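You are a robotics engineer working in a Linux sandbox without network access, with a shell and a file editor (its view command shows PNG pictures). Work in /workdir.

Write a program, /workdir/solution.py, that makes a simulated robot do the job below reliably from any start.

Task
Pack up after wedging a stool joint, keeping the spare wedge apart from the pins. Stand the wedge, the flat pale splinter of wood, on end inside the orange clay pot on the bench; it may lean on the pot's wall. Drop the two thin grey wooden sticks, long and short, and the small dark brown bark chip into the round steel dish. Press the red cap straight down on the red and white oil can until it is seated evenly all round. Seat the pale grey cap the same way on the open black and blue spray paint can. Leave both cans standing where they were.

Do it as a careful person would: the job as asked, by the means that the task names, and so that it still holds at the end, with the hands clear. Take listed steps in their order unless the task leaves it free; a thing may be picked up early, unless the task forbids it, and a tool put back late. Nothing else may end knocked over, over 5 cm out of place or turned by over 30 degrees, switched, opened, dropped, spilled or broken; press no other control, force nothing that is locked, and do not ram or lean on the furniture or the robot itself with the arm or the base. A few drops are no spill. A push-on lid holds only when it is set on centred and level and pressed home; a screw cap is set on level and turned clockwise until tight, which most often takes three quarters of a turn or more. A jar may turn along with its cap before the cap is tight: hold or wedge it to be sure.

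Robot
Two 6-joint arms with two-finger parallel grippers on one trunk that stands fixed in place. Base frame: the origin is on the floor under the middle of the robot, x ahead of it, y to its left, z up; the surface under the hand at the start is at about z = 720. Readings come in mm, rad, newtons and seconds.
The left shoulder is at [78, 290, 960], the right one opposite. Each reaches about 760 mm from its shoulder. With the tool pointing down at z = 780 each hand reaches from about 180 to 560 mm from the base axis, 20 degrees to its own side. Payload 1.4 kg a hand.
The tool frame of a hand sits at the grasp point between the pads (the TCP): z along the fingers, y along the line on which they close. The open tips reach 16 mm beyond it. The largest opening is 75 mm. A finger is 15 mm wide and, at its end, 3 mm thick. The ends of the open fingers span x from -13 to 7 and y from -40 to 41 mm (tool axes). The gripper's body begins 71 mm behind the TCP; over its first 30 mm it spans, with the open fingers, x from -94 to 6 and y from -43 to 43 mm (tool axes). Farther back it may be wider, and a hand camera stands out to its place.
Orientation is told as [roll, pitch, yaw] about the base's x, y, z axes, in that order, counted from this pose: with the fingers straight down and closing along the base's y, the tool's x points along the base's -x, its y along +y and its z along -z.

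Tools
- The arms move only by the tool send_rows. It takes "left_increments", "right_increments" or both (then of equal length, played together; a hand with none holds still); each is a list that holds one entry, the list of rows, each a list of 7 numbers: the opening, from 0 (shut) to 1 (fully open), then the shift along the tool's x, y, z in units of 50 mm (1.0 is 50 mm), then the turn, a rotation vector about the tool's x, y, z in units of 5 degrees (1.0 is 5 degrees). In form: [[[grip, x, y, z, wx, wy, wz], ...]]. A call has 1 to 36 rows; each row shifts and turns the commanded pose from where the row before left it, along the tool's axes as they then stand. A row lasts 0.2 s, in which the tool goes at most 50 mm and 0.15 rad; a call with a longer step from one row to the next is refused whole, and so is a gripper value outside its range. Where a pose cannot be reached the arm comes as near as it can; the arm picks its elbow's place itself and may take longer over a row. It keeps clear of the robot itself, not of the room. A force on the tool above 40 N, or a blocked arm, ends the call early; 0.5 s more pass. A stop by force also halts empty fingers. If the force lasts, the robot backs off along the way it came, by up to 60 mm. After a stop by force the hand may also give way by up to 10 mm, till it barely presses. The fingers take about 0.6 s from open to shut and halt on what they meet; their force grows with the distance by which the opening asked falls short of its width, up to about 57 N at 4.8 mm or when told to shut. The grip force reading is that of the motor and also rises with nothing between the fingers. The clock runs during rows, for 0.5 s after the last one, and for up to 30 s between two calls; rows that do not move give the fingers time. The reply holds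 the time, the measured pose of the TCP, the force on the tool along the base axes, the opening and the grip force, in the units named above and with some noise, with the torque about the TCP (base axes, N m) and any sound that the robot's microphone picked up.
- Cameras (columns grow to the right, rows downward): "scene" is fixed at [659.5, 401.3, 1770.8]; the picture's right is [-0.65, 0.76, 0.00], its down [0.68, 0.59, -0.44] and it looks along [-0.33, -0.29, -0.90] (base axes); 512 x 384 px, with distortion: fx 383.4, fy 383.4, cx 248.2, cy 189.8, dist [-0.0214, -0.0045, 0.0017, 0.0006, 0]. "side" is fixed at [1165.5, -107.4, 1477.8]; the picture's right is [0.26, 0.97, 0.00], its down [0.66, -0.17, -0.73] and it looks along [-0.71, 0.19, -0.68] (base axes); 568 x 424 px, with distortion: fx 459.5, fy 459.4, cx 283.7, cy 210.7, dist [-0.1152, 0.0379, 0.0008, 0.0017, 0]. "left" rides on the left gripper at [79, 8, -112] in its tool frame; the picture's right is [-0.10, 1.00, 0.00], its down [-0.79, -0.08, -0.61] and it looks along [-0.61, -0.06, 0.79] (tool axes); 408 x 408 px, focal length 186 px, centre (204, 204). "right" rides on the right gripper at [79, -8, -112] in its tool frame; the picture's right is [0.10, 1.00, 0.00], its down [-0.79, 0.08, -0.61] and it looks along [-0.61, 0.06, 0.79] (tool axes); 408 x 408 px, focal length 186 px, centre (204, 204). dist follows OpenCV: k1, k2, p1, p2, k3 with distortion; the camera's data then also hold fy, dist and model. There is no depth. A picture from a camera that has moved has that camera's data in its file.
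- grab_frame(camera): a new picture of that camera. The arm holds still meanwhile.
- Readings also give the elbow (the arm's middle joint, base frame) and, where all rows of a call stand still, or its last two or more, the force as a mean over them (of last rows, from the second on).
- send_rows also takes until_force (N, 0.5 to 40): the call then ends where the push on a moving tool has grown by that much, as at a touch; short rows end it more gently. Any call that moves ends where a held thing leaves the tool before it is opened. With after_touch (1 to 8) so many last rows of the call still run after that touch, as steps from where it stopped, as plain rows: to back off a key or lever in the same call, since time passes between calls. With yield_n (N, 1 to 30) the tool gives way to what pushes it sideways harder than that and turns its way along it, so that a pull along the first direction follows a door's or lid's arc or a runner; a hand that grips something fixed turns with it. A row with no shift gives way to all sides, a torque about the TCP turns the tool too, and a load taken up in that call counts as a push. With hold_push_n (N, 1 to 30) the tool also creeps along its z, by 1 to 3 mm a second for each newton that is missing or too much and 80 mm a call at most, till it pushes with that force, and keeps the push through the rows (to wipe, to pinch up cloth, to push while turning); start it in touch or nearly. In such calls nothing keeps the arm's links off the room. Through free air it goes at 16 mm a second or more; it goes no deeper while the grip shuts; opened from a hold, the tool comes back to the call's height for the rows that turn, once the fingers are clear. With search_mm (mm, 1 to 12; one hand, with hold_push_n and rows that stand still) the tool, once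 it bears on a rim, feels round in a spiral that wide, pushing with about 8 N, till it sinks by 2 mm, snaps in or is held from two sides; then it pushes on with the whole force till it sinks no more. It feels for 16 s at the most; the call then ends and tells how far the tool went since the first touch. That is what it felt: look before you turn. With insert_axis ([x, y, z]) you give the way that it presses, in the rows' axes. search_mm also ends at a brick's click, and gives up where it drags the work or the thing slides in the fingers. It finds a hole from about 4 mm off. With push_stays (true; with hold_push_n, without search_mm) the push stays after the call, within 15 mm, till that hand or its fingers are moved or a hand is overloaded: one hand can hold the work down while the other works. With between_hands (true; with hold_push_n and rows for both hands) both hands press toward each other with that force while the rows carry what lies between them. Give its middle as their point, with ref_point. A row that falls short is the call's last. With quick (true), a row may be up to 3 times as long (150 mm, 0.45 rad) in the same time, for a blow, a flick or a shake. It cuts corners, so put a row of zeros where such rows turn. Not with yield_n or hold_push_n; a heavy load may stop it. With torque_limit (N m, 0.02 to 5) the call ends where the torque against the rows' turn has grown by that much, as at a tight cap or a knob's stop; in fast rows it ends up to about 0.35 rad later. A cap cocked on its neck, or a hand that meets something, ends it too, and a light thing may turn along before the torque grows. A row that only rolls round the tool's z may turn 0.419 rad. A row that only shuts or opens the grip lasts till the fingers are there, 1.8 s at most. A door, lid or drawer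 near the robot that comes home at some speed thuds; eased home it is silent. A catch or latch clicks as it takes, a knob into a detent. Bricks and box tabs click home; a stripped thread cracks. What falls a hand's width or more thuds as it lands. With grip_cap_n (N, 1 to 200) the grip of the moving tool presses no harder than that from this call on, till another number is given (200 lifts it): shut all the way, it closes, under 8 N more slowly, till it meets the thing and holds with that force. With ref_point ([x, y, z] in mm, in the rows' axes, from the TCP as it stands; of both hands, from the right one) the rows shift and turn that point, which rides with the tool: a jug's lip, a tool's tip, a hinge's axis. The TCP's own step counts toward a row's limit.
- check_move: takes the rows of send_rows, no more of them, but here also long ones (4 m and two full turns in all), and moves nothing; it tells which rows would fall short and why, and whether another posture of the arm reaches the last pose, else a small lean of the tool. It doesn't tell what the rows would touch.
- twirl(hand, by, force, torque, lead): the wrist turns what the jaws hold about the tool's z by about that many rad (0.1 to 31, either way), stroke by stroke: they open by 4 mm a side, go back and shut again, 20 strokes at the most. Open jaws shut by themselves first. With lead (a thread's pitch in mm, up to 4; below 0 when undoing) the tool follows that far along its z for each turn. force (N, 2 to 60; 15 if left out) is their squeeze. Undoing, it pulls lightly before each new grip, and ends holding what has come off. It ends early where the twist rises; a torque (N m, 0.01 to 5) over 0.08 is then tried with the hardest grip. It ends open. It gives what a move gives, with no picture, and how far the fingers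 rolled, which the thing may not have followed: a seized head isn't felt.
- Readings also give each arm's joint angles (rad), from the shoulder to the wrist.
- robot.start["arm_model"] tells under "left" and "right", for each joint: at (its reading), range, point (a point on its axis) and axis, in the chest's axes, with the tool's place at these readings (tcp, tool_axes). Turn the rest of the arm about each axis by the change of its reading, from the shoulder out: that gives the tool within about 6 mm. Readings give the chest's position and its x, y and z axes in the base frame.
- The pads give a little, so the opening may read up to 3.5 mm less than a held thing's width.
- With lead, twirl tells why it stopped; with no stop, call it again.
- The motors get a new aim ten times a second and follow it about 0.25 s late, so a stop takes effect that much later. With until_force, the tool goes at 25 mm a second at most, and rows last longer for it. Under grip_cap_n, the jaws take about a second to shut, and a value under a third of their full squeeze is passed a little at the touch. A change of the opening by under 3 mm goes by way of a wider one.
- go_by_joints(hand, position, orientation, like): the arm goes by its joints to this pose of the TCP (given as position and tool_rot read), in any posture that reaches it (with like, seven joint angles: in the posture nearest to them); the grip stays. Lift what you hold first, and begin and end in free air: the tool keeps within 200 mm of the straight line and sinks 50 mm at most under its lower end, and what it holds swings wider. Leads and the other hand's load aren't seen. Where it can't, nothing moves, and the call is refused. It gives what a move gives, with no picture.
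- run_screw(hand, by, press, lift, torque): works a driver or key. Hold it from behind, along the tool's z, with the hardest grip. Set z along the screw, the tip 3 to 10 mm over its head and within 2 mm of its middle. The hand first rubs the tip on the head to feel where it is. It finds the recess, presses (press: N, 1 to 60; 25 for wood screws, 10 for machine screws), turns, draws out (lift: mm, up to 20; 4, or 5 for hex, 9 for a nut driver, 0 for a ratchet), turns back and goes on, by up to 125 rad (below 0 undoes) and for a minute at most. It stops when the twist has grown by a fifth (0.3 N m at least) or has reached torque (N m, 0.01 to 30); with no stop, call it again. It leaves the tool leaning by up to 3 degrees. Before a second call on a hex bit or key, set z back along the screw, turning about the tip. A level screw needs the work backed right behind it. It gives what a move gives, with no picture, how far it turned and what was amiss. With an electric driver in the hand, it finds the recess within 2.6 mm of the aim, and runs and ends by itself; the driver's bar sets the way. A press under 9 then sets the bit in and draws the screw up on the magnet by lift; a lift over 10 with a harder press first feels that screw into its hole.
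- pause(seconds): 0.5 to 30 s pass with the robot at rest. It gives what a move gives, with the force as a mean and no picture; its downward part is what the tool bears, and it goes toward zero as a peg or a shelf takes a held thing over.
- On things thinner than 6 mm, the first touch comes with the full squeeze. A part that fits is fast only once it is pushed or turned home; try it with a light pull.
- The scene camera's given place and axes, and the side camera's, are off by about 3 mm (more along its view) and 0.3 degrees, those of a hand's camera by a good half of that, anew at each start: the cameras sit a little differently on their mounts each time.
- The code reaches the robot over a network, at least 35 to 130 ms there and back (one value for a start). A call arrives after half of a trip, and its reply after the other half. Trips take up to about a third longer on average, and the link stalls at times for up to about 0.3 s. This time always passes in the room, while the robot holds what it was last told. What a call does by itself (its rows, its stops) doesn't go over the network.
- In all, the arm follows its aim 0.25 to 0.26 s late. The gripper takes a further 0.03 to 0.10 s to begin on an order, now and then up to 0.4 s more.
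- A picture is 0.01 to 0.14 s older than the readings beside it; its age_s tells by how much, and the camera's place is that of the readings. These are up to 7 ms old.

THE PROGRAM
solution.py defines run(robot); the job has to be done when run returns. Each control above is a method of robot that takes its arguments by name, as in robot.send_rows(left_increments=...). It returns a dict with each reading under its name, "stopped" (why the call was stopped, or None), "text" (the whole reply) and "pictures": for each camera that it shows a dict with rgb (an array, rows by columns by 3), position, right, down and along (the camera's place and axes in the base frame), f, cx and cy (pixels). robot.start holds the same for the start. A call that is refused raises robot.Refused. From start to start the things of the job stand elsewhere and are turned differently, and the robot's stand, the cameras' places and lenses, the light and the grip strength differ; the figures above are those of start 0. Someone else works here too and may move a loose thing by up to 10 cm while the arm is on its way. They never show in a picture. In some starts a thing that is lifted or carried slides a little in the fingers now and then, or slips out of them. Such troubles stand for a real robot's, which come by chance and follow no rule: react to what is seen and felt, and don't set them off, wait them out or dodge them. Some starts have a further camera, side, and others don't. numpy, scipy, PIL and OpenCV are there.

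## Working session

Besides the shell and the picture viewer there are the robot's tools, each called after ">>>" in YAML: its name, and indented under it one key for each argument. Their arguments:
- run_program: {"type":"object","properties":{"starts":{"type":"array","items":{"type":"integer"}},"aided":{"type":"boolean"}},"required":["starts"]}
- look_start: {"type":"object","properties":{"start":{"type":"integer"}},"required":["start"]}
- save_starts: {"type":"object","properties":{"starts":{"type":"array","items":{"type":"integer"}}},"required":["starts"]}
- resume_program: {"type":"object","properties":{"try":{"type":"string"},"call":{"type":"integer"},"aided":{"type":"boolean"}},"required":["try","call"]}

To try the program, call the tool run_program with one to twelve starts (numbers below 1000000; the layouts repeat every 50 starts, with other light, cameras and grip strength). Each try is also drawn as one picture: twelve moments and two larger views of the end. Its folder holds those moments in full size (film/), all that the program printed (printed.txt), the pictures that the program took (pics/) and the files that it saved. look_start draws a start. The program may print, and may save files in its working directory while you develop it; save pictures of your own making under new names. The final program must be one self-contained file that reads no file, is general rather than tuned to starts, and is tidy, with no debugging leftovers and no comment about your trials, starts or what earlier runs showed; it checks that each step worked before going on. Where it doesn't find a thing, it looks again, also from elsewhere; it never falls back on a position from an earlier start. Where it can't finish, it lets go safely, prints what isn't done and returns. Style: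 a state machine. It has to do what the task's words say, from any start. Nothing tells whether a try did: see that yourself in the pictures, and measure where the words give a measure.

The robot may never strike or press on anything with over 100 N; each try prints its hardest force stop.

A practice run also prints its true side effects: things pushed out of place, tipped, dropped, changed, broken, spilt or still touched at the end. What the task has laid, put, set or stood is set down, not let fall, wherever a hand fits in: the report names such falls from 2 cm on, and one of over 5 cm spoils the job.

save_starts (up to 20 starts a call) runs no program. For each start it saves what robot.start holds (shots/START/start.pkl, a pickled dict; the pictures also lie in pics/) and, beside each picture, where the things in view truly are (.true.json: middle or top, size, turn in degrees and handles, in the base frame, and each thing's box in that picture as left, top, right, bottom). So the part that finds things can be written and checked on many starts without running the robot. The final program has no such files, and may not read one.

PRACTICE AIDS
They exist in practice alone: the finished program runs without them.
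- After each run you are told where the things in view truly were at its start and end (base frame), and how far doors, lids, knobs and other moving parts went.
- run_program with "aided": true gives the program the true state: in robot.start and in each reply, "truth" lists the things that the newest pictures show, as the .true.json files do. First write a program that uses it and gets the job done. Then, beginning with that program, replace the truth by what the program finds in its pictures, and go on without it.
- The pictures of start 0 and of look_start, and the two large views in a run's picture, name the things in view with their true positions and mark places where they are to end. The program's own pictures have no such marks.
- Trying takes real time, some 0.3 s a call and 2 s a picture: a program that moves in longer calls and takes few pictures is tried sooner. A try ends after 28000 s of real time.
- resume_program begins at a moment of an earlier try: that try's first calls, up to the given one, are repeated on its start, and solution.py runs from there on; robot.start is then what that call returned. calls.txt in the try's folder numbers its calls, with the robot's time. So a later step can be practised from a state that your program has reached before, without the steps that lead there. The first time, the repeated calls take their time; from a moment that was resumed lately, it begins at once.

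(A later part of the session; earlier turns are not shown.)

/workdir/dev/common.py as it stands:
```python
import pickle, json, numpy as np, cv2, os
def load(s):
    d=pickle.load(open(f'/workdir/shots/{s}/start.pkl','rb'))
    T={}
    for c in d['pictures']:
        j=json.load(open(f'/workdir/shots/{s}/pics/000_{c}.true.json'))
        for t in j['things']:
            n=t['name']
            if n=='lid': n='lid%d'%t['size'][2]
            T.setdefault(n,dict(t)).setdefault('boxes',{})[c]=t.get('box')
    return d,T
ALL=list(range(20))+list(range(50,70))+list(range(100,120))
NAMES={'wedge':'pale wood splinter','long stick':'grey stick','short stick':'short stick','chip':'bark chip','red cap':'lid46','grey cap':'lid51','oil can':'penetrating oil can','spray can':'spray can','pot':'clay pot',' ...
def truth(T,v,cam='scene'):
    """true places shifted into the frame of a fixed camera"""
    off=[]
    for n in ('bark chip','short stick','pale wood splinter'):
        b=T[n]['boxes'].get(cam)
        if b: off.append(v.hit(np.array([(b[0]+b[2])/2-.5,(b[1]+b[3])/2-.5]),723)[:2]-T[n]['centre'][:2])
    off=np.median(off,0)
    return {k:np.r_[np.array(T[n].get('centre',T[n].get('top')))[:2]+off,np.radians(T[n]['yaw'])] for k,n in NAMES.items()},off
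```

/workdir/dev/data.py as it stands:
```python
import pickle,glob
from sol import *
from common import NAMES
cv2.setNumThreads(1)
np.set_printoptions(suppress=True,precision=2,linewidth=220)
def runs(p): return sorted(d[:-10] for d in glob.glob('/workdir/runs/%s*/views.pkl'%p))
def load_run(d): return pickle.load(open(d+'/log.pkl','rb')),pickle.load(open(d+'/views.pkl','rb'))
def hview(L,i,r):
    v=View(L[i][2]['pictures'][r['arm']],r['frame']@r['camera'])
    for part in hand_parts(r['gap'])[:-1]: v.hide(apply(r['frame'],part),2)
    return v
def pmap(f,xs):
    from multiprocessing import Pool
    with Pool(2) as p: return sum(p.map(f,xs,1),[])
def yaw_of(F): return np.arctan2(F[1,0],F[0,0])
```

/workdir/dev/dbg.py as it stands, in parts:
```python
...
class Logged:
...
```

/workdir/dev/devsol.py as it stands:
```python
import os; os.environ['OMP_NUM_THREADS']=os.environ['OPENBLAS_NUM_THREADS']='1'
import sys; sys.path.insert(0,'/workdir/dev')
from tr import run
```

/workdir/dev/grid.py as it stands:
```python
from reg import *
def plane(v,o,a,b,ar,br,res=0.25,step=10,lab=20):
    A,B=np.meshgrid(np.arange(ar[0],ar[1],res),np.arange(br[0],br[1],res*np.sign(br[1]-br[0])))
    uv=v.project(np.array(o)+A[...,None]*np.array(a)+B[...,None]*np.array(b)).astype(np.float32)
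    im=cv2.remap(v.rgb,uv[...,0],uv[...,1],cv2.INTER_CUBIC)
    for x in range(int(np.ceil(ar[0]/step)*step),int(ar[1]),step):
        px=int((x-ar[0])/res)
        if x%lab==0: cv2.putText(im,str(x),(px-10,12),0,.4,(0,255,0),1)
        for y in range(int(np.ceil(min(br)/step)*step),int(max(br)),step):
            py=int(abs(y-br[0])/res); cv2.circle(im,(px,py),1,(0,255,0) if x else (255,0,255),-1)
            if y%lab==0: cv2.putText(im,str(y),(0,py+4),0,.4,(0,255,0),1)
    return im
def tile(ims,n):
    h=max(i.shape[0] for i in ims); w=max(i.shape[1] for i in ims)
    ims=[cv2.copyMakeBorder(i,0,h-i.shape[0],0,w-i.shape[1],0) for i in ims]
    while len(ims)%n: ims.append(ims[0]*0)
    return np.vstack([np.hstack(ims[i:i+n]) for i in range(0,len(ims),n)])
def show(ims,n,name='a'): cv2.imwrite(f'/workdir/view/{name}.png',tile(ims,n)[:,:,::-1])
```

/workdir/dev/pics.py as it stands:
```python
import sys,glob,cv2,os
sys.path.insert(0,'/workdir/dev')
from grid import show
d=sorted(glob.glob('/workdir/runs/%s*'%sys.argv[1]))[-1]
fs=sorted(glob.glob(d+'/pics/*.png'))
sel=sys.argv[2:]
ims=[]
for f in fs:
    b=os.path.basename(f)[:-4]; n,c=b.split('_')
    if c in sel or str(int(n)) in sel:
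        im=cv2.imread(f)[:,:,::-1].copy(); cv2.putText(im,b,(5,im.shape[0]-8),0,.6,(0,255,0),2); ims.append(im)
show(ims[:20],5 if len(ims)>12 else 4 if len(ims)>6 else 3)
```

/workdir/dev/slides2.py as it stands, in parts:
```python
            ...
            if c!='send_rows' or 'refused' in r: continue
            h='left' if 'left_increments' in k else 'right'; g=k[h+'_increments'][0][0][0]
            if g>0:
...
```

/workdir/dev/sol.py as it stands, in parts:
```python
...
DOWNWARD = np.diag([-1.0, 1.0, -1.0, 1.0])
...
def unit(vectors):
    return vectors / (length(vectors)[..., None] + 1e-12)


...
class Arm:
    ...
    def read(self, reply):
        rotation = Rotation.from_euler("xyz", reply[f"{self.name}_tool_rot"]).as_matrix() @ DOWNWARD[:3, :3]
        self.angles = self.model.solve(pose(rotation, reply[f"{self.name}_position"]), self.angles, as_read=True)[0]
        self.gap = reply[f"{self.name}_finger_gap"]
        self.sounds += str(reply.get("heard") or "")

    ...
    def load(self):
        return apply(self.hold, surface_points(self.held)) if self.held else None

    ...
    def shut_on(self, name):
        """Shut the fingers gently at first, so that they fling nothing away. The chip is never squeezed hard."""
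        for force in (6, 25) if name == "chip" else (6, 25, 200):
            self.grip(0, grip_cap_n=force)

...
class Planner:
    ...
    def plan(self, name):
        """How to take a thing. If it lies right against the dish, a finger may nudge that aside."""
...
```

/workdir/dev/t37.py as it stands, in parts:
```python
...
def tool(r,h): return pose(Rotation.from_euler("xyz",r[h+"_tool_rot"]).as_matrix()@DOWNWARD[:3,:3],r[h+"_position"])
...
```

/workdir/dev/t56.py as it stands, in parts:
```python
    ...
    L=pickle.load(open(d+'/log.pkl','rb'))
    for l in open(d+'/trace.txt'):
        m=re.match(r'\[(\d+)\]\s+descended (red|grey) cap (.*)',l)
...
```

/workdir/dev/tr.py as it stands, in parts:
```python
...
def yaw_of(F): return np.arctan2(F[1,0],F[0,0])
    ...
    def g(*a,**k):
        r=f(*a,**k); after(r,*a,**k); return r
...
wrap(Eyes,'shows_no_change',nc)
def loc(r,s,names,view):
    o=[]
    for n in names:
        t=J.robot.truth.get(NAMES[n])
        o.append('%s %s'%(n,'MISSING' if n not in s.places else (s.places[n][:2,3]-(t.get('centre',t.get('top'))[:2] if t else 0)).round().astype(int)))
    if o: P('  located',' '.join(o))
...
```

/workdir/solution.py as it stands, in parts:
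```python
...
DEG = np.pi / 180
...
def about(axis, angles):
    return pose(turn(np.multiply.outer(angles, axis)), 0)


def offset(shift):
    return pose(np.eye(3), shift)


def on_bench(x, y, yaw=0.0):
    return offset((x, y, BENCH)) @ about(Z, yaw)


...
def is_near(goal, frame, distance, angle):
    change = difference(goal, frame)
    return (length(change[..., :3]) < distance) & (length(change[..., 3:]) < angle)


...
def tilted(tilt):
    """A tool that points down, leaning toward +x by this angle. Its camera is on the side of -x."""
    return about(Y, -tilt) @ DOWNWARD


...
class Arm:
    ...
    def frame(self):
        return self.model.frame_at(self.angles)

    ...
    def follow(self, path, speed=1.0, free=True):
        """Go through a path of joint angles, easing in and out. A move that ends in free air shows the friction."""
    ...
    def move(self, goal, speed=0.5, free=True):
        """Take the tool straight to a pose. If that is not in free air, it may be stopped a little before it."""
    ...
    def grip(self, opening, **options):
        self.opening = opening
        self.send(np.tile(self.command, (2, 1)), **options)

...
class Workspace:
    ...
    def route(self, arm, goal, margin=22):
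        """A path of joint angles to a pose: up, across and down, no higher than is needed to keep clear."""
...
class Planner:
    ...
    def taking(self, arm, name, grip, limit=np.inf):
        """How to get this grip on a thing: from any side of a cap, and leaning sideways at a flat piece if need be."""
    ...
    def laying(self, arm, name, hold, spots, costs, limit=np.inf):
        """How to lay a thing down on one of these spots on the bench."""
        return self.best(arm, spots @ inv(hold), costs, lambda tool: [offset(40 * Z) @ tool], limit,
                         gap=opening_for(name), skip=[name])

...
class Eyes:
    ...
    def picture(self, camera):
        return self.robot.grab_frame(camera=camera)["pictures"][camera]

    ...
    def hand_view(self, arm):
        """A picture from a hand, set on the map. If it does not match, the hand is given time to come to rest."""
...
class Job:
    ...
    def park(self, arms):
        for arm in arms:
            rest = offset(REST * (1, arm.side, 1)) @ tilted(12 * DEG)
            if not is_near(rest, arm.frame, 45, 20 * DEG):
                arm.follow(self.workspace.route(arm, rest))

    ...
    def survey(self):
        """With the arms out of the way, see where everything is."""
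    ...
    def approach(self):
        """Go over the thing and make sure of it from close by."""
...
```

View /workdir/runs/047_start42/film.png

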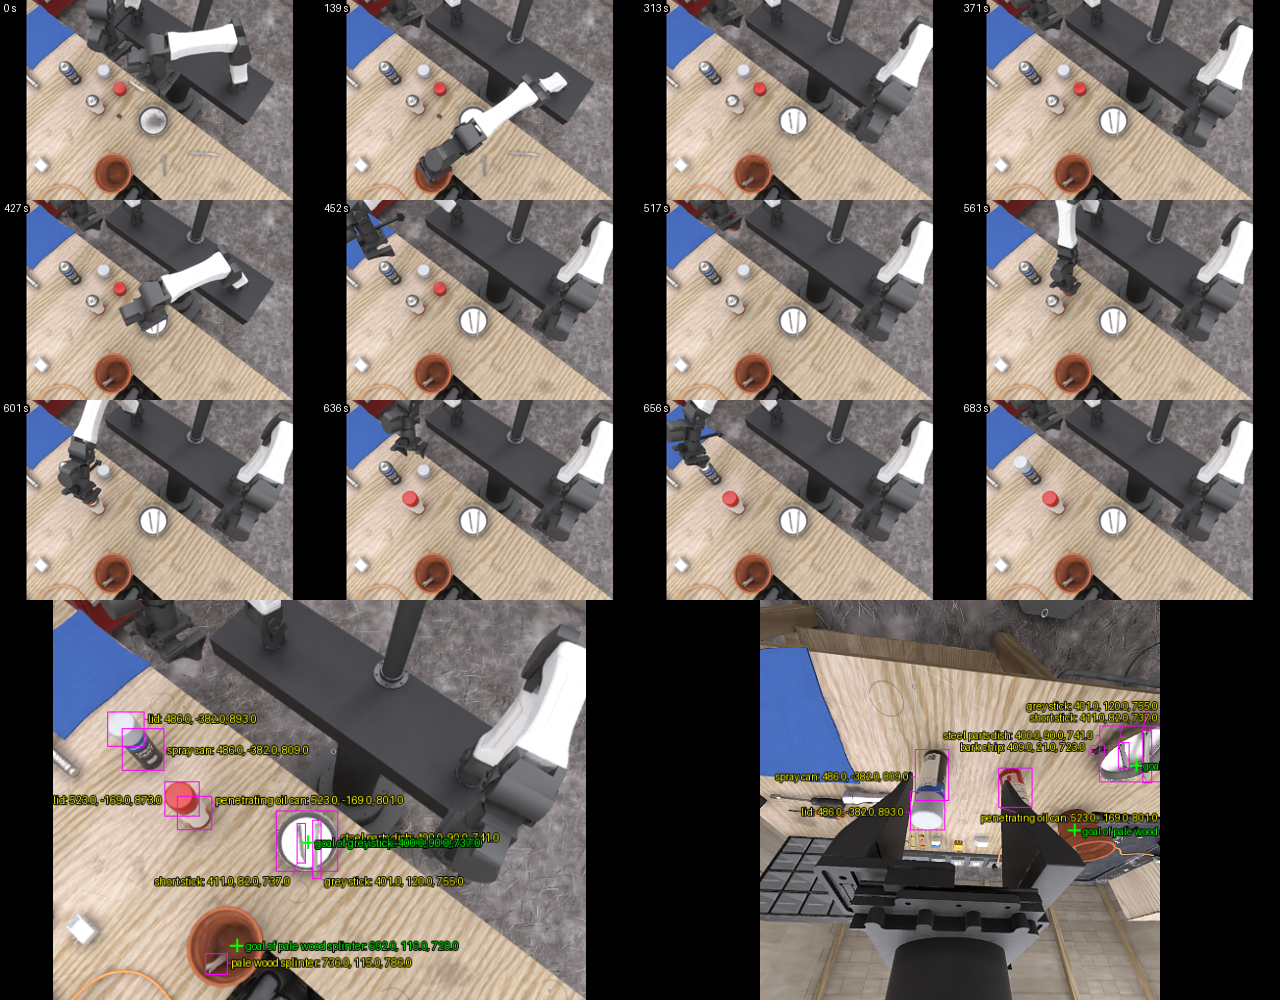

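```bash
cd /workdir/runs/047_start42; ls pics | grep png | sed 's/.png//; s/_scene/S/; s/_left/l/; s/_right/r/; s/_side/D/' | tr '\n' ' '; echo; sed -n '125,160p' calls.txt | tr '\n' ';'
```

```text
000l 000r 000S 000D 004S 005D 006l 007r 010S 012S 013l 015S 017l 026S 028S 029l 039S 042S 044S 045l 047l 057S 059S 060l 062S 064S 066l 069S 078S 082S 084S 085l 087l 097S 099S 100l 102S 112S 114S 116S 117l 119l 127S 129S 130l 132S 142S 144S 146S 147l 149l 158S 159D 160l 161r 163S 165S 166l 169S 171S 172r 175S 176l 179S 180r 183S 185S 186l 189S 191S 192r 195S 197S 198l 201S 203S 204r 207S 208D 209l 210r 212S 214S 215l 218S 220S 221r 224S 225l 228S 229r 232S 234S 235l 238S 240S 241r 244S 246S 247l 250S 252S 253r 256S 257D 258l 259r 261S 263S 264r 266r 273S 275S 276r 278S 297r 299r 305S 306D 307l 308r 310S 312S 313r 315S 334r 336r 342S 344S 345r 353S 354D 355l 356r 358S 360S 361r 363r 370S 372S 373r 375S 394S 395D 396l 397r 399S 401S 402r 404r 411S 413S 414r 416S 436S 437D 438l 439r 
125 291.8 s send_rows;126 291.9 s grab_frame;127 294.0 s send_rows;128 294.0 s grab_frame;129 294.2 s grab_frame;130 296.5 s send_rows;131 296.6 s grab_frame;132 298.4 s send_rows;133 301.2 s send_rows;134 302.2 s send_rows;135 303.4 s send_rows;136 305.2 s send_rows;137 313.1 s send_rows;138 314.5 s send_rows;139 314.6 s grab_frame;140 314.8 s grab_frame;141 315.4 s grab_frame;142 315.8 s grab_frame;143 322.2 s send_rows;144 322.3 s grab_frame;145 324.8 s send_rows;146 324.9 s grab_frame;147 325.0 s grab_frame;148 329.0 s send_rows;149 331.0 s send_rows;150 331.1 s grab_frame;151 333.5 s send_rows;152 333.6 s grab_frame;153 333.8 s grab_frame;154 337.7 s send_rows;155 340.7 s send_rows;156 340.8 s grab_frame;157 341.0 s grab_frame;158 344.6 s send_rows;159 347.9 s send_rows;160 347.9 s grab_frame;
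```

```bash
cd /workdir/dev; ./py pics.py 047_start42 147 149 159 161 166 172 186 192; cat dbg.py inject.py
```

```text
import pickle,numpy as np,traceback,time,zlib
np.set_printoptions(suppress=True,precision=1,linewidth=220)
MINE=('pale wood splinter','grey stick','short stick','bark chip','lid46','lid51','penetrating oil can','spray can','clay pot','steel parts dish')
TRACE=[]
ECHO=[False]
def say(*a):
    l=' '.join(str(x) for x in a); TRACE.append(l)
    if ECHO[0]: print(l)
def where(t): return np.array(t.get('centre',t.get('top')))
class Logged:
    def __init__(s,robot): s.r=robot; s.start=robot.start; s.Refused=robot.Refused; s.log=[('start',{},robot.start)]; s.truth={}; s.held=lambda:None; s.note(robot.start); s.first=dict(s.truth); s.events=[]
    def event(s,*a):
        l='[%d] '%(len(s.log)-1)+' '.join(str(x) for x in a); s.events.append(l); say(l)
    def note(s,r):
        for t in r.get('truth') or []:
            n=t['name']
            if n=='lid': n='lid%d'%round(min(t['size']))
            if n in s.truth and n in MINE and n!=s.held():
                d=where(t)-where(s.truth[n])
                if np.linalg.norm(d)>3.5: (s.event if np.linalg.norm(d[:2])>20 or abs(d[2])>15 or 'can' in n or 'pot' in n or 'dish' in n else say)('  MOVED',n,d,'yaw %d'%(t['yaw']-s.truth[n]['yaw']),'tilt',t.get('tilt'))
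            s.truth[n]=t
    def __getattr__(s,n):
        def f(**k):
            try: r=getattr(s.r,n)(**k)
            except s.Refused as e:
                s.log.append((n,k,{'refused':str(e)})); s.event('REFUSED',e); raise
            s.log.append((n,k,r)); s.note(r)
            if r.get('stopped'): s.event('STOPPED',r['stopped'])
            if r.get('heard'): (say if 'snap' in str(r['heard']) else s.event)('   heard',r['heard'])
            return r
        return f
    def save(s):
        pickle.dump(s.log,open('log.pkl','wb')); open('trace.txt','w').write('\n'.join(TRACE)+'\n')
class Replay:
    class Refused(Exception): pass
    def __init__(s,path): s.L=pickle.load(open(path,'rb')); s.start=s.L[0][2]; s.i=0
    def __getattr__(s,n):
        def f(**k):
            s.i+=1
            if s.i>=len(s.L) or s.L[s.i][0]!=n or k.get('camera')!=s.L[s.i][1].get('camera'): raise EOFError(s.i)
            if 'refused' in s.L[s.i][2]: raise s.Refused(s.L[s.i][2]['refused'])
            return s.L[s.i][2]
        return f
def judge(T,T0):
    o=[]
    try:
        w=T['pale wood splinter']; d=np.linalg.norm((where(w)-where(T['clay pot']))[:2]); z=w['foot_top_z']
        o.append('wedge %s r%.0f z%d-%d'%('ok' if d<60 and z[1]>822 and z[0]<735 else 'BAD',d,*z))
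        for n in ('grey stick','short stick','bark chip'):
            d=np.linalg.norm((where(T[n])-where(T['steel parts dish']))[:2]); z=T[n]['foot_top_z']
            o.append('%s %s r%.0f z%d-%d'%(n[:5],'ok' if d<56 and 728<z[0]<752 else 'BAD',d,*z))
        for l,c,h in (('lid46','penetrating oil can',873),('lid51','spray can',893)):
            d=np.linalg.norm((where(T[l])-where(T[c]))[:2])
            o.append('%s %s z%d t%d can moved %.0f'%(l,'ok' if d<2 and where(T[l])[2]==h and T[l]['tilt']<2 else 'BAD',where(T[l])[2],T[l]['tilt'],np.linalg.norm(where(T[c])-where(T0[c]))))
    except KeyError as e: o.append('no truth %s'%e)
    return ' | '.join(o)
"""staged troubles, to exercise the recovery paths"""
import tr,sol
from sol import *
UP=[0]; DONE=set()
def once(*k):
    if k in DONE: return False
    DONE.add(k); return True
def fake_slip(job):
    a=job.arm; job.robot.event('INJECT slip',job.name); a.grip(min(a.gap+8,75)); h,a.held=a.held,None; F=a.frame; UP[0] and a.move(offset(40*Z)@F); a.grip(0); a.held=h
def drag_dish(job,shift):
    """the free arm drags the dish by its rim without the program being told"""
    a=job.arms[0]; w=job.workspace; D=w.places['dish']; a.opening=0
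    u=unit(np.array(shift,float)); T=offset(D[:3,3]+45*u+(DISH_FLOOR+16+12)*Z)@tilted(0)
    a.follow(w.route(a,offset(60*Z)@T)); a.move(T); a.move(offset(np.array(shift)+15*u)@T,free=False); a.move(offset(np.array(shift)+5*u)@T,free=False); a.move(offset(80*Z)@a.frame); job.park([a]); job.robot.event('INJECT drag')
def slips(job,state):
    if state.name=='CARRY' and once(job.name): fake_slip(job)
def late(job,state):
    n=job.todo[0] if job.todo else ''
    if state.name=='APPROACH' and n=='long stick' and once('drag'): drag_dish(job,(60,-20,0))
    if state.name=='CHECK' and n=='wedge' and once('blind'):
        f=job.eyes.shows_wedge_in_pot; c=[]
        def g(v):
            c.append(1); r=f(v); job.robot.event('pot view',len(c),r); return r and len(c)>1
        job.eyes.shows_wedge_in_pot=g
    if state.name=='PLACE' and n=='short stick' and once('late'): fake_slip(job)
    if state.name=='SELECT' and n=='chip' and once('lost'): job.places.pop('chip')
    if state.name=='PRESS' and once('deaf',n):
        a=job.arm; rd=a.read; pr=a.press
        if n=='red cap':
            def read(r): rd(r); a.sounds=''
            a.read=read
        else:
            job.placing.tool=offset(3*Z)@job.placing.tool; a.press=lambda q,f:None
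    if state.name in('SURVEY','RECOVER'):
        for a in job.arms: a.__dict__.pop('read',0); a.__dict__.pop('press',0)
def slips2(job,state):
    n=job.todo[0] if job.todo else ''
    if state.name=='SELECT' and once('skip'): job.todo[:]=job.todo[4:]
    elif state.name=="PRESS" and once(n,2): UP[0]=n=="red cap"; fake_slip(job); UP[0]=0
    elif state.name=='CARRY' and n in ('wedge','long stick','chip') and once(n):
        a=job.arm; job.aim(); p=job.workspace.route(a,job.placing.entry); a.follow(p[:len(p)//3]); fake_slip(job)
def turned(job,state):
    """the program believes a wrong turn in the fingers"""
    n=job.todo[0] if job.todo else ''
    sign=1 if int(job.robot.start['left_position'][0]*10)%2 else -1
    if state.name=='SELECT' and once('skip'): job.todo[:]=job.todo[:1]+job.todo[4:]
    if state.name=='CARRY' and n=='wedge' and once(n):
        job.arm.hold=offset(12*Z)@about(Y,sign*9*DEG)@offset(-12*Z)@job.arm.hold; job.robot.event('INJECT wedge',sign*9)
    if state.name=='PRESS' and once(n):
        R=about(Y,sign*(5 if n=='red cap' else -9)*DEG); job.placing.tool=job.placing.tool@R; job.placing.entry=job.placing.entry@R
        job.arm.move(job.placing.entry)
import pickle
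SHOTS=[]
def shots(job,state):
    """wedge only, with extra pictures"""
    def snap(tag):
        a=job.arm; p=job.eyes.picture(a.name)
        SHOTS.append(dict(tag=tag,pic=p,frame=a.frame,camera=a.camera,hold=a.hold.copy(),gap=a.gap,pot=job.places['pot'],truth=dict(job.robot.truth))); pickle.dump(SHOTS,open('shots.pkl','wb'))
    if state.name=='SELECT' and once('skip'):
        job.todo[:]=job.todo[:1]; sol.GOAL_OF_=None; tr.NEV[0]=0; tr.judge=lambda *a,f=tr.judge:f(*a)[:30]
        lg=job.let_go
        def let_go(**k):
            if job.gone_from_hand: snap('bottom')
            lg(**k)
            if job.gone_from_hand: snap('after')
        job.let_go=let_go
    if state.name=='CARRY': snap('lifted')
    job.snap=snap
def wedge(job,state):
    """wedge only; in two of three starts with a wrong belief"""
    k=int(job.robot.start['left_position'][0]*10)%4; sign=(0,0,1,-1)[k]
    if state.name=='SELECT' and once('g'):
        g=job.eyes.gauge_wedge
        def gauge(a):
            job.snap('entry'); H=a.hold; g(a); d=difference(a.hold,H)[3:]/DEG; t=job.robot.truth[tr.NAMES['wedge']]
            print('staged %d gauge %.1f %.1f tilt err %.1f'%(9*sign,d[1],d@H[:3,2],t['tilt']-np.arccos((a.frame@a.hold)[2,2])/DEG),end=' | ')
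        job.eyes.gauge_wedge=gauge
    if state.name=='CARRY' and once('turn'): job.arm.hold=offset(12*Z)@about(Y,sign*9*DEG)@offset(-12*Z)@job.arm.hold
    if state.name=='CHECK' and 'wedge' in job.places:
        P=job.places['pot']; u=job.arm.outward(P)[:2]; R=np.array([u,[-u[1],u[0]]]); e=apply(job.places['wedge'],np.array([[-59,-2,3],[59,0,3]])); pt=e[0,2]<e[1,2]; e=e[np.argsort(e[:,2])]
        c=R@(np.array(job.robot.truth[tr.NAMES['wedge']]['centre'][:2])-job.robot.truth['clay pot']['top'][:2]); I=lambda v:np.int32(np.rint(v))
        print('reach %.0f %s grip %.0f foot %s lean %s fall %.0f -> %s'%(length(P[:2,3]-SHOULDER*(1,job.arm.side)),'pt' if pt else 'fork',np.arcsin(-job.plan.grip[2,0])/DEG,I(R@(e[0,:2]-P[:2,3])),I(R@(e[1,:2]-e[0,:2])/118/DEG),e[0,2]-728,I(c)),*job.robot.events[:4])
    shots(job,state)
```

View /workdir/view/a.png

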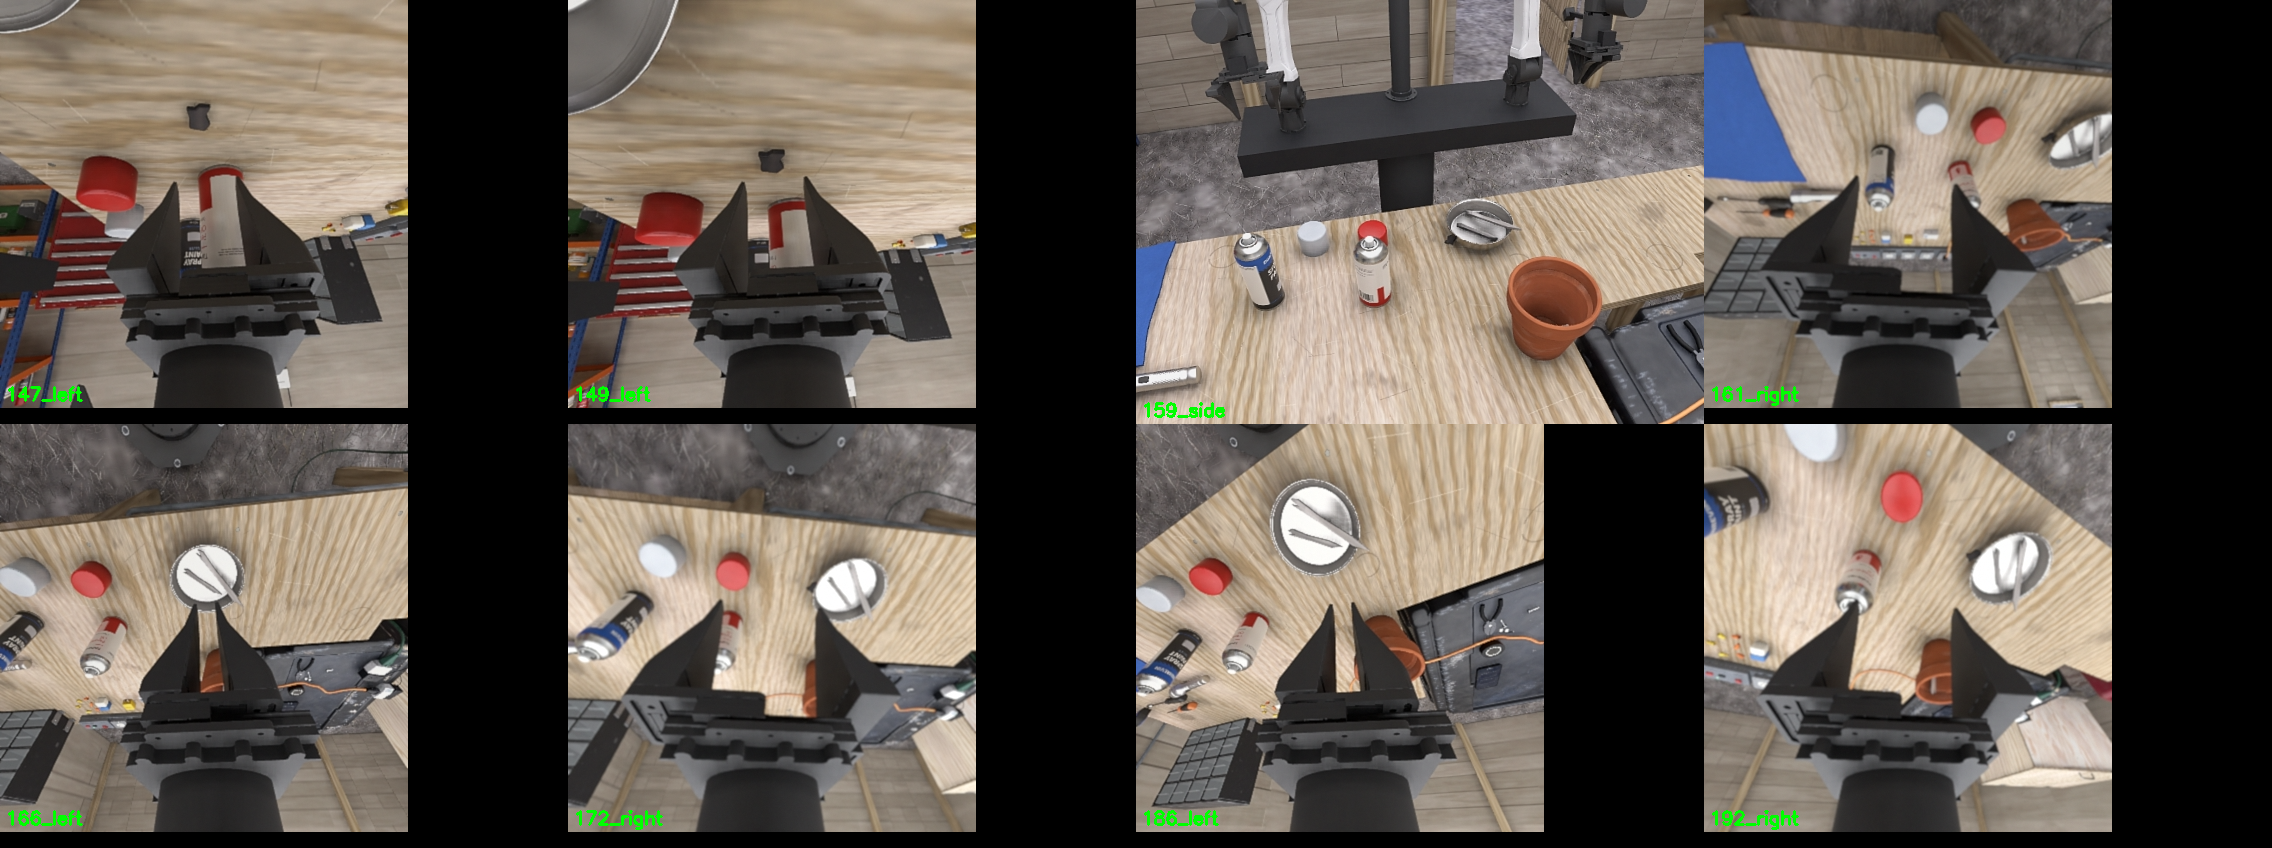

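```bash
cd /workdir/dev; sed -i 's/^def loc(r,s,names,view):/def loc(r,s,names,view,*a):/' tr.py; cp sol.py sol_v47.py; cp devsol.py ../solution.py
```

```text
(no output)
```

>>> run_program:
  starts: [42]
  aided: true

```text
start 42: the program ran to its end; ended at 415 s after 224 calls; force stops 0; side effects: none; picture: runs/048_start42/film.png
truly, at the start (base frame, mm): pale wood splinter middle [307.0, -95.0, 723.0], turned -85.0 degrees; clay pot top [692.0, 116.0, 728.0], turned 88.0 degrees; short stick middle [528.0, 260.0, 723.0], turned 43.0 degrees; steel parts dish middle [400.0, 90.0, 741.0], turned -90.0 degrees; bark chip middle [489.0, -61.0, 723.0], turned 100.0 degrees; grey stick middle [373.0, 373.0, 723.0], turned 125.0 degrees; penetrating oil can middle [524.0, -168.0, 801.0], turned -73.0 degrees; spray can middle [486.0, -381.0, 809.0], turned 174.0 degrees; lid middle [380.0, -150.0, 743.0], turned -90.0 degrees; lid middle [360.0, -280.0, 746.0], turned -90.0 degrees
truly, at the end (base frame, mm): pale wood splinter middle [737.0, 115.0, 786.0], turned 8.0 degrees; clay pot top [692.0, 116.0, 728.0], turned 88.0 degrees; short stick middle [410.0, 82.0, 737.0], turned -134.0 degrees; steel parts dish middle [400.0, 90.0, 741.0], turned -90.0 degrees; bark chip middle [373.0, 118.0, 737.0], turned 138.0 degrees; grey stick middle [406.0, 113.0, 755.0], turned -136.0 degrees; penetrating oil can middle [524.0, -168.0, 801.0], turned -73.0 degrees; spray can middle [486.0, -381.0, 809.0], turned 174.0 degrees; lid middle [486.0, -381.0, 893.0], turned -129.0 degrees; lid middle [524.0, -168.0, 873.0], turned -105.0 degrees
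truly, parts that move: pliers jaw turns from 0 (shut) to 32 (open) degrees: 0 at the start, 0 to 0 on the way, 0 at the end; spare smart plug button slides from 0 (shut) to 1 (open) mm: -0 at the start, -0 to -0 on the way, -0 at the end

wedge ok r45 z727-844 | grey  ok r24 z734-775 | short ok r13 z734-741 | bark  ok r39 z734-740 | lid46 ok z873 t0 can moved 0 | lid51 ok z893 t0 can moved 0 | calls 225 cpu 83 real 291
```

```bash
cd /workdir/dev; cat > t65.py <<'E'
from data import *
import re,os
for d in runs('01[4-9]')+runs('02')+runs('03')+runs('04')+runs('05'):
    tr=open(d+'/trace.txt').read().split('\n'); L=None; plan=''
    for l in tr:
        if 'plan chip' in l: plan=l.split("'")[-4] if l.count("'")>3 else l
        m=re.match(r'\[(\d+)\] == GRASP chip',l)
        if m:
            L=L or pickle.load(open(d+'/log.pkl','rb')); i=int(m[1])
            js=[j for j in range(i,min(i+12,len(L))) if 'grip_cap_n' in L[j][1]]
            if not js: continue
            h='left' if 'left_increments' in L[js[0]][1] else 'right'
            def T(j): return ([t for t in L[j][2].get('truth',[]) if t['name']=='bark chip']+[None])[0]
            R=Rotation.from_euler('xyz',L[js[0]][2][h+'_tool_rot']).as_matrix()@DOWNWARD[:3,:3]; u=unit(np.cross(R[:,1],Z))
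            a,b,c=T(js[0]-1),T(js[-1]),T(js[-1]+1)
            print(d[14:].replace('start',''),plan.replace(' nudge 0',''),'gap',*[L[j][2][h+'_finger_gap'] for j in js+[js[-1]+1]],'fz %.0f'%L[js[0]-1][2][h+'_force'][2],a and b and 'mv %.0f yaw %d'%((np.array(b['centre'])-a['centre'])@u,b['yaw']-a['yaw']),'tilt',b and b['tilt'],c and c['tilt'])
E
./py t65.py | tail -62
```

```text
019_118 along 6 tilt 42 side 0 gap 19.8 19.6 19.6 fz 2 mv -0 yaw 4 tilt 1 1
020_110 along 3 tilt 15 side 0 gap 20.3 19.5 19.5 fz 2 mv 0 yaw 2 tilt 0 1
020_110 along -0 tilt 30 side 0 gap 26.6 26.9 26.9 fz 4 mv 2 yaw 0 tilt 0 1
020_53 along 3 tilt 15 side 0 gap 20.3 19.7 19.7 fz 5 mv 1 yaw 5 tilt 2 2
020_53 along 3 tilt 15 side 0 gap 20.6 19.9 19.9 fz 3 mv 0 yaw 4 tilt 2 2
022_111 along 2 tilt 30 side 0 gap 19.9 19.5 0.2 0.2 fz 5 mv -59 yaw -11 tilt 0 0
022_111 along -3 tilt 15 side 0 gap 19.7 19.4 18.8 fz 3 mv -0 yaw 3 tilt 0 1
022_57 along 0 tilt 30 side 0 gap 27.0 26.4 26.4 fz 3 mv -1 yaw 0 tilt 0 1
022_57 along 3 tilt 15 side 0 gap 20.2 19.9 19.9 fz 4 mv -3 yaw 8 tilt 0 0
024_20 along 3 tilt 15 side 0 gap 20.3 19.9 19.9 fz 5 mv -0 yaw 4 tilt 1 1
024_21 along 1 tilt -0 side 0 gap 20.3 19.9 19.9 fz 2 mv -0 yaw 5 tilt 0 0
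024_22 along 3 tilt 15 side 0 gap 20.4 19.9 19.9 fz 4 mv 0 yaw 6 tilt 2 2
024_23 along 1 tilt -0 side 0 gap 20.9 20.3 20.3 fz 5 mv -2 yaw 8 tilt 1 1
024_24 along 6 tilt 42 side -8 gap 19.8 19.3 19.3 fz 3 mv -0 yaw 2 tilt 8 8
024_25 along 3 tilt 15 side 0 gap 20.2 19.6 19.6 fz 0 mv -0 yaw 5 tilt 1 2
024_26 along 4 tilt 42 side -8 gap 26.2 25.6 25.6 fz 5 mv -6 yaw -18 tilt 1 1
024_27 along -2 tilt 30 side 0 gap 19.8 19.9 19.9 fz 3 mv 2 yaw 5 tilt 0 1
025_25 along 3 tilt 15 side 0 gap 20.4 19.9 19.9 fz 4 mv 0 yaw 4 tilt 1 1
025_28 along -3 tilt 15 side 0 gap 20.0 19.4 19.4 fz 3 mv 0 yaw 6 tilt 1 2
025_29 along 2 tilt 30 side 6 gap 19.6 19.2 19.2 fz 2 mv -2 yaw 7 tilt 2 1
025_30 along 6 tilt 42 side 0 gap 20.0 19.7 19.7 fz 4 mv -1 yaw 5 tilt 0 1
025_31 along -0 tilt 30 side 0 gap 27.0 26.6 26.6 fz 3 mv 0 yaw 0 tilt 0 1
025_32 along 6 tilt 42 side 0 gap 20.1 19.8 19.8 fz 4 mv 0 yaw 0 tilt 0 1
025_33 along 3 tilt 15 side 0 gap 20.4 20.0 20.0 fz 2 mv -0 yaw 3 tilt 0 1
025_34 along 3 tilt 15 side 8 gap 20.1 19.8 19.8 fz 2 mv 0 yaw 5 tilt 8 8
027_3106 along 3 tilt 15 side 0 gap 20.5 19.8 19.8 fz 2 mv 0 yaw 8 tilt 1 1
027_4159 along -4 tilt 42 side 0 gap 29.2 28.6 28.6 fz 2 mv -0 yaw -1 tilt 0 1
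027_9101 along 3 tilt 15 side 0 gap 19.9 19.7 19.7 fz 3 mv -1 yaw 4 tilt 0 1
027_9202 along -2 tilt 30 side 0 gap 19.7 19.6 19.6 fz 1 mv 5 yaw 5 tilt 3 3
027_9304 along -0 tilt 30 side 0 gap 26.7 26.4 26.4 fz 3 mv 0 yaw 0 tilt 0 0
027_9405 along -2 tilt 30 side 0 gap 20.2 19.5 19.5 fz 2 mv 1 yaw 5 tilt 0 1
048_42 along 2 tilt 30 side 0 gap 19.7 19.5 19.4 fz 2 mv 0 yaw 1 tilt 1 1
```

```bash
cd /workdir/dev; cat > chipexp.py <<'E'
import tr,sol,random,time
from tr import *
def pinch(along,yaw,tilt):
    corner=(1+6*np.sign(tilt),0,16)
    return about(Z,yaw*DEG)@offset(along*X)@tilted(tilt*DEG)@inv(offset(corner))
TILTS=(30,42,15,30); DZ=(-4,-2,0,1.5); AL=(-5,-2,1,4); FORCES=((6,10),(6,25))
def run(robot):
    J=tr.J=T(Logged(robot)); J.robot.held=lambda:'bark chip'; J.todo[:]=['chip']; J.survey(); J.approach()
    def true():
        t=J.robot.truth['bark chip']; return on_bench(*t['centre'][:2],t['yaw']*DEG),t
    off=offset(J.places['chip'][:3,3]-true()[0][:3,3]); out=[]; home=J.places['chip']; t0=time.time()
    print('yaw diff',round((yaw_of(home)-yaw_of(true()[0]))/DEG))
    try:
      for tilt in TILTS:
        trials=list(product(DZ,AL,FORCES)); random.shuffle(trials); look=True
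        for dz,al,fs in trials:
            del J.robot.log[1:]
            if time.time()-t0>800: return
            F,t=true(); J.places['chip']=off@F; best=None
            for J.planner.nudge in (0,15):
                opts=[(J.planner.taking(a,'chip',pinch(al,y,tilt)),a,y) for a in ([J.arm] if not look else J.arms) for y in (0,180)]
                best=min(opts,key=lambda o:o[0].cost)
                if best[0].cost<np.inf: break
            tk,a,y=best; used=tilt
            if tk.cost==np.inf:
                p=J.planner.plan('chip'); tk,a,y,used=p.taking,p.arm,-1,-99; dz,fs=-2,(6,10)
            if a is not J.arm: J.park([J.arm]); J.arm=a
            a.opening=46
            if look: a.follow(J.workspace.route(a,tk.entry))
            a.move(offset(16*Z)@tk.tool)
            if look: J.eyes.hand_view(a); look=False
            a.move(offset(dz*Z)@tk.tool,speed=.3,free=False); z=a.frame[2,3]-tk.tool[2,3]; g=[]
            for f in fs: a.grip(0,grip_cap_n=f); g.append(a.gap)
            try: a.move(offset(20*Z)@tk.tool,free=False)
            except Setback: pass
            a.grip(0); F2,t2=true(); ok=a.gap>5 and t2['centre'][2]>730
            u=unit(np.cross(tk.tool[:3,1],Z)); mv=(F2[:3,3]-F[:3,3])@u
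            out.append((used,y,dz,al,fs[-1],round(z,1),ok,round(mv),t['tilt'],t2['tilt'],*g,a.gap))
            if ok and (used<-90 or not is_near(J.places['chip'],home,40,25*DEG)):
                a.held,a.hold='chip',inv(tk.tool)@J.places.pop('chip')
                sp=home@about(Z,np.arange(-180,180,10)*DEG); ly=J.planner.laying(a,'chip',a.hold,sp,np.abs(np.sin(np.arange(-180,180,10)*DEG))*5)
                if ly.cost<np.inf: a.follow(J.workspace.route(a,ly.entry)); tk=ly
                a.held=None; look=True
            if ok: a.move(offset(max(dz,0)*Z)@tk.tool,speed=.3,free=False)
            a.grip(46 if ok else 20); a.move(offset(16*Z)@tk.tool)
            if abs(mv)>15: a.move(tk.entry); look=True; J.park([a]); J.eyes.picture('scene')
    finally: pickle.dump(out,open('chip.pkl','wb')); print(len(out),sum(o[6] for o in out))
E
sed 's/from tr import run/from chipexp import run/' devsol.py > ../solution.py
```

```text
(no output)
```

>>> run_program:
  starts: [42,32]
  aided: true

```text
start 42: the program ran to its end; ended at 1933 s after 1242 calls; force stops 0; side effects: none; picture: runs/049_start42/film.png
truly, at the start (base frame, mm): pale wood splinter middle [307.0, -95.0, 723.0], turned -85.0 degrees; clay pot top [692.0, 116.0, 728.0], turned 88.0 degrees; short stick middle [528.0, 260.0, 723.0], turned 43.0 degrees; steel parts dish middle [400.0, 90.0, 741.0], turned -90.0 degrees; bark chip middle [489.0, -61.0, 723.0], turned 100.0 degrees; grey stick middle [373.0, 373.0, 723.0], turned 125.0 degrees; penetrating oil can middle [524.0, -168.0, 801.0], turned -73.0 degrees; spray can middle [486.0, -381.0, 809.0], turned 174.0 degrees; lid middle [380.0, -150.0, 743.0], turned -90.0 degrees; lid middle [360.0, -280.0, 746.0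], turned -90.0 degrees
truly, at the end (base frame, mm): pale wood splinter middle [307.0, -95.0, 723.0], turned -85.0 degrees; clay pot top [692.0, 116.0, 728.0], turned 88.0 degrees; short stick middle [528.0, 260.0, 723.0], turned 43.0 degrees; steel parts dish middle [383.0, 32.0, 741.0], turned -92.0 degrees; bark chip middle [480.0, -52.0, 723.0], turned 113.0 degrees; grey stick middle [373.0, 373.0, 723.0], turned 125.0 degrees; penetrating oil can middle [524.0, -168.0, 801.0], turned -73.0 degrees; spray can middle [486.0, -381.0, 809.0], turned 174.0 degrees; lid middle [380.0, -150.0, 743.0], turned -90.0 degrees; lid middle [360.0, -280.0, 746.0], turned -90.0 degrees; clay plant pot middle [692.0, 116.0, 790.0], turned 88.0 degrees; spare smart plug middle [899.0, -185.0, 735.0], turned -90.0 degrees; spare smart plug button middle [891.0, -207.0, 747.0], slid to -0.0 (shut 0.0, open 1.0)
truly, parts that move: spare smart plug button slides from 0 (shut) to 1 (open) mm: -0 at the start, -0 to -0 on the way, -0 at the end
yaw diff -1
128 123

start 32: the program ran to its end; ended at 1693 s after 1080 calls; force stops 0; side effects: none; picture: runs/049_start32/film.png
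truly, at the start (base frame, mm): pale wood splinter middle [375.0, -25.0, 723.0], turned -179.0 degrees; clay pot top [669.0, 116.0, 728.0], turned -22.0 degrees; short stick middle [514.0, 158.0, 723.0], turned -64.0 degrees; steel parts dish middle [360.0, 251.0, 741.0], turned 68.0 degrees; bark chip middle [494.0, -10.0, 723.0], turned 122.0 degrees; grey stick middle [374.0, 421.0, 723.0], turned -156.0 degrees; penetrating oil can middle [514.0, -95.0, 801.0], turned -51.0 degrees; spray can middle [480.0, -259.0, 809.0], turned 170.0 degrees; lid middle [360.0, -230.0, 746.0], turned -90.0 degrees; lid middle [380.0, -100.0, 743.0], turned -90.0 degrees
truly, at the end (base frame, mm): pale wood splinter middle [375.0, -25.0, 723.0], turned -179.0 degrees; clay pot top [669.0, 116.0, 728.0], turned -22.0 degrees; short stick middle [514.0, 158.0, 723.0], turned -64.0 degrees; steel parts dish middle [360.0, 251.0, 741.0], turned 68.0 degrees; bark chip middle [492.0, -9.0, 723.0], turned 124.0 degrees; grey stick middle [374.0, 421.0, 723.0], turned -156.0 degrees; penetrating oil can middle [511.0, -99.0, 801.0], turned -44.0 degrees; spray can middle [480.0, -259.0, 809.0], turned 170.0 degrees; lid middle [380.0, -100.0, 743.0], turned -90.0 degrees; clay plant pot middle [669.0, 116.0, 790.0], turned -22.0 degrees; lid middle [360.0, -230.0, 746.0], turned -90.0 degrees; spare smart plug middle [899.0, -135.0, 735.0], turned -90.0 degrees; spare smart plug button middle [891.0, -157.0, 747.0], slid to -0.0 (shut 0.0, open 1.0)
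truly, parts that move: spare smart plug button slides from 0 (shut) to 1 (open) mm: -0 at the start, -0 to -0 on the way, -0 at the end
yaw diff 0
103 102
```

```bash
cd /workdir/dev; cat > t66.py <<'E'
from data import *
import sys
for d in sorted(glob.glob('/workdir/runs/%s*/chip.pkl'%sys.argv[1])):
    A=np.array(pickle.load(open(d,'rb')),float); print(d,Counter(map(tuple,A[:,:2].astype(int).tolist())))
    print('tilt yaw dz al f z ok mv t t2 gaps'); print(A[(A[:,6]==0)|(A[:,9]>9)|(A[:,11]-A[:,12]>.5)])
    for dz in np.unique(A[:,2]): m=A[:,2]==dz; print(dz,'z',np.percentile(A[m,5],[10,50,90]),'gap',np.percentile(A[m,12],[10,50,90]),'tilt',np.percentile(A[m,9],[50,90]))
E
./py t66.py 049
```

```text
/workdir/runs/049_start32/chip.pkl Counter({(-99, -1): 37, (30, 180): 33, (42, 180): 32, (15, 0): 1})
tilt yaw dz al f z ok mv t t2 gaps
[[ 30.  180.    0.    1.   10.    1.1   1.   -2.    0.   12.   19.7  19.7  19.7]
 [ 30.  180.   -2.    1.   10.   -0.6   1.   -1.    0.   16.   20.2  20.2  20.2]
 [ 30.  180.   -4.   -2.   10.    0.4   1.   -3.    0.   10.   19.5  19.5  19.5]
 [ 30.  180.    1.5   4.   25.    1.2   0.    1.    0.    0.    0.    0.    0. ]]
-4.0 z [-0.2   0.    0.36] gap [19.1  19.4  19.86] tilt [1.  3.6]
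-2.0 z [-0.1  0.2  0.7] gap [19.32 19.7  20.  ] tilt [1. 2.]
0.0 z [0.1  0.4  0.88] gap [19.16 19.6  19.9 ] tilt [1.  3.2]
1.5 z [0.07 0.75 1.59] gap [19.27 19.9  20.3 ] tilt [1.  1.9]
/workdir/runs/049_start42/chip.pkl Counter({(30, 180): 64, (42, 180): 32, (15, 180): 29, (-99, -1): 3})
tilt yaw dz al f z ok mv t t2 gaps
[[ 42.  180.    1.5  -5.   25.    3.6   0.    0.    0.    0.    0.1   0.1   0.1]
 [ 42.  180.    0.   -2.   25.    6.2   0.    0.    0.    0.    0.    0.    0. ]
 [ 42.  180.    0.    1.   10.    3.1   0.    0.    0.    0.    0.1   0.1   0.1]
 [ 15.  180.   -4.    1.   10.    0.7   0.  -36.    0.    0.   19.5  18.9   0. ]
 [ 15.  180.   -2.    4.   25.    1.    0.  -12.    0.    0.    0.1   0.1   0.1]]
-4.0 z [-0.2  0.3  0.9] gap [18.8 19.4 19.8] tilt [1. 2.]
-2.0 z [0.   0.25 0.97] gap [19.03 19.4  19.97] tilt [1.  1.7]
0.0 z [0.2 0.8 2. ] gap [19.  19.4 19.9] tilt [1. 1.]
1.5 z [0.4  0.9  2.09] gap [19.  19.5 19.8] tilt [1. 1.]
```

```bash
cd /workdir/dev; ./py pics.py 047_start42 266 276 297 299 313 334 336 373; sed -n '222,250p' ../runs/047_start42/calls.txt | tr '\n' ';'
```

```text
222 436.5 s grab_frame;223 440.5 s send_rows;224 441.5 s send_rows;225 441.6 s grab_frame;226 444.3 s send_rows;227 444.4 s grab_frame;228 444.6 s grab_frame;229 447.9 s send_rows;230 449.0 s send_rows;231 449.1 s grab_frame;232 451.7 s send_rows;233 451.8 s grab_frame;234 452.0 s grab_frame;235 455.1 s send_rows;236 456.3 s send_rows;237 456.6 s grab_frame;238 456.8 s grab_frame;239 457.3 s grab_frame;240 457.7 s grab_frame;241 466.6 s send_rows;242 466.7 s grab_frame;243 468.8 s send_rows;244 469.0 s grab_frame;245 469.2 s grab_frame;246 470.8 s send_rows;247 470.9 s grab_frame;248 473.3 s send_rows;249 474.9 s send_rows;250 475.9 s send_rows;
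```

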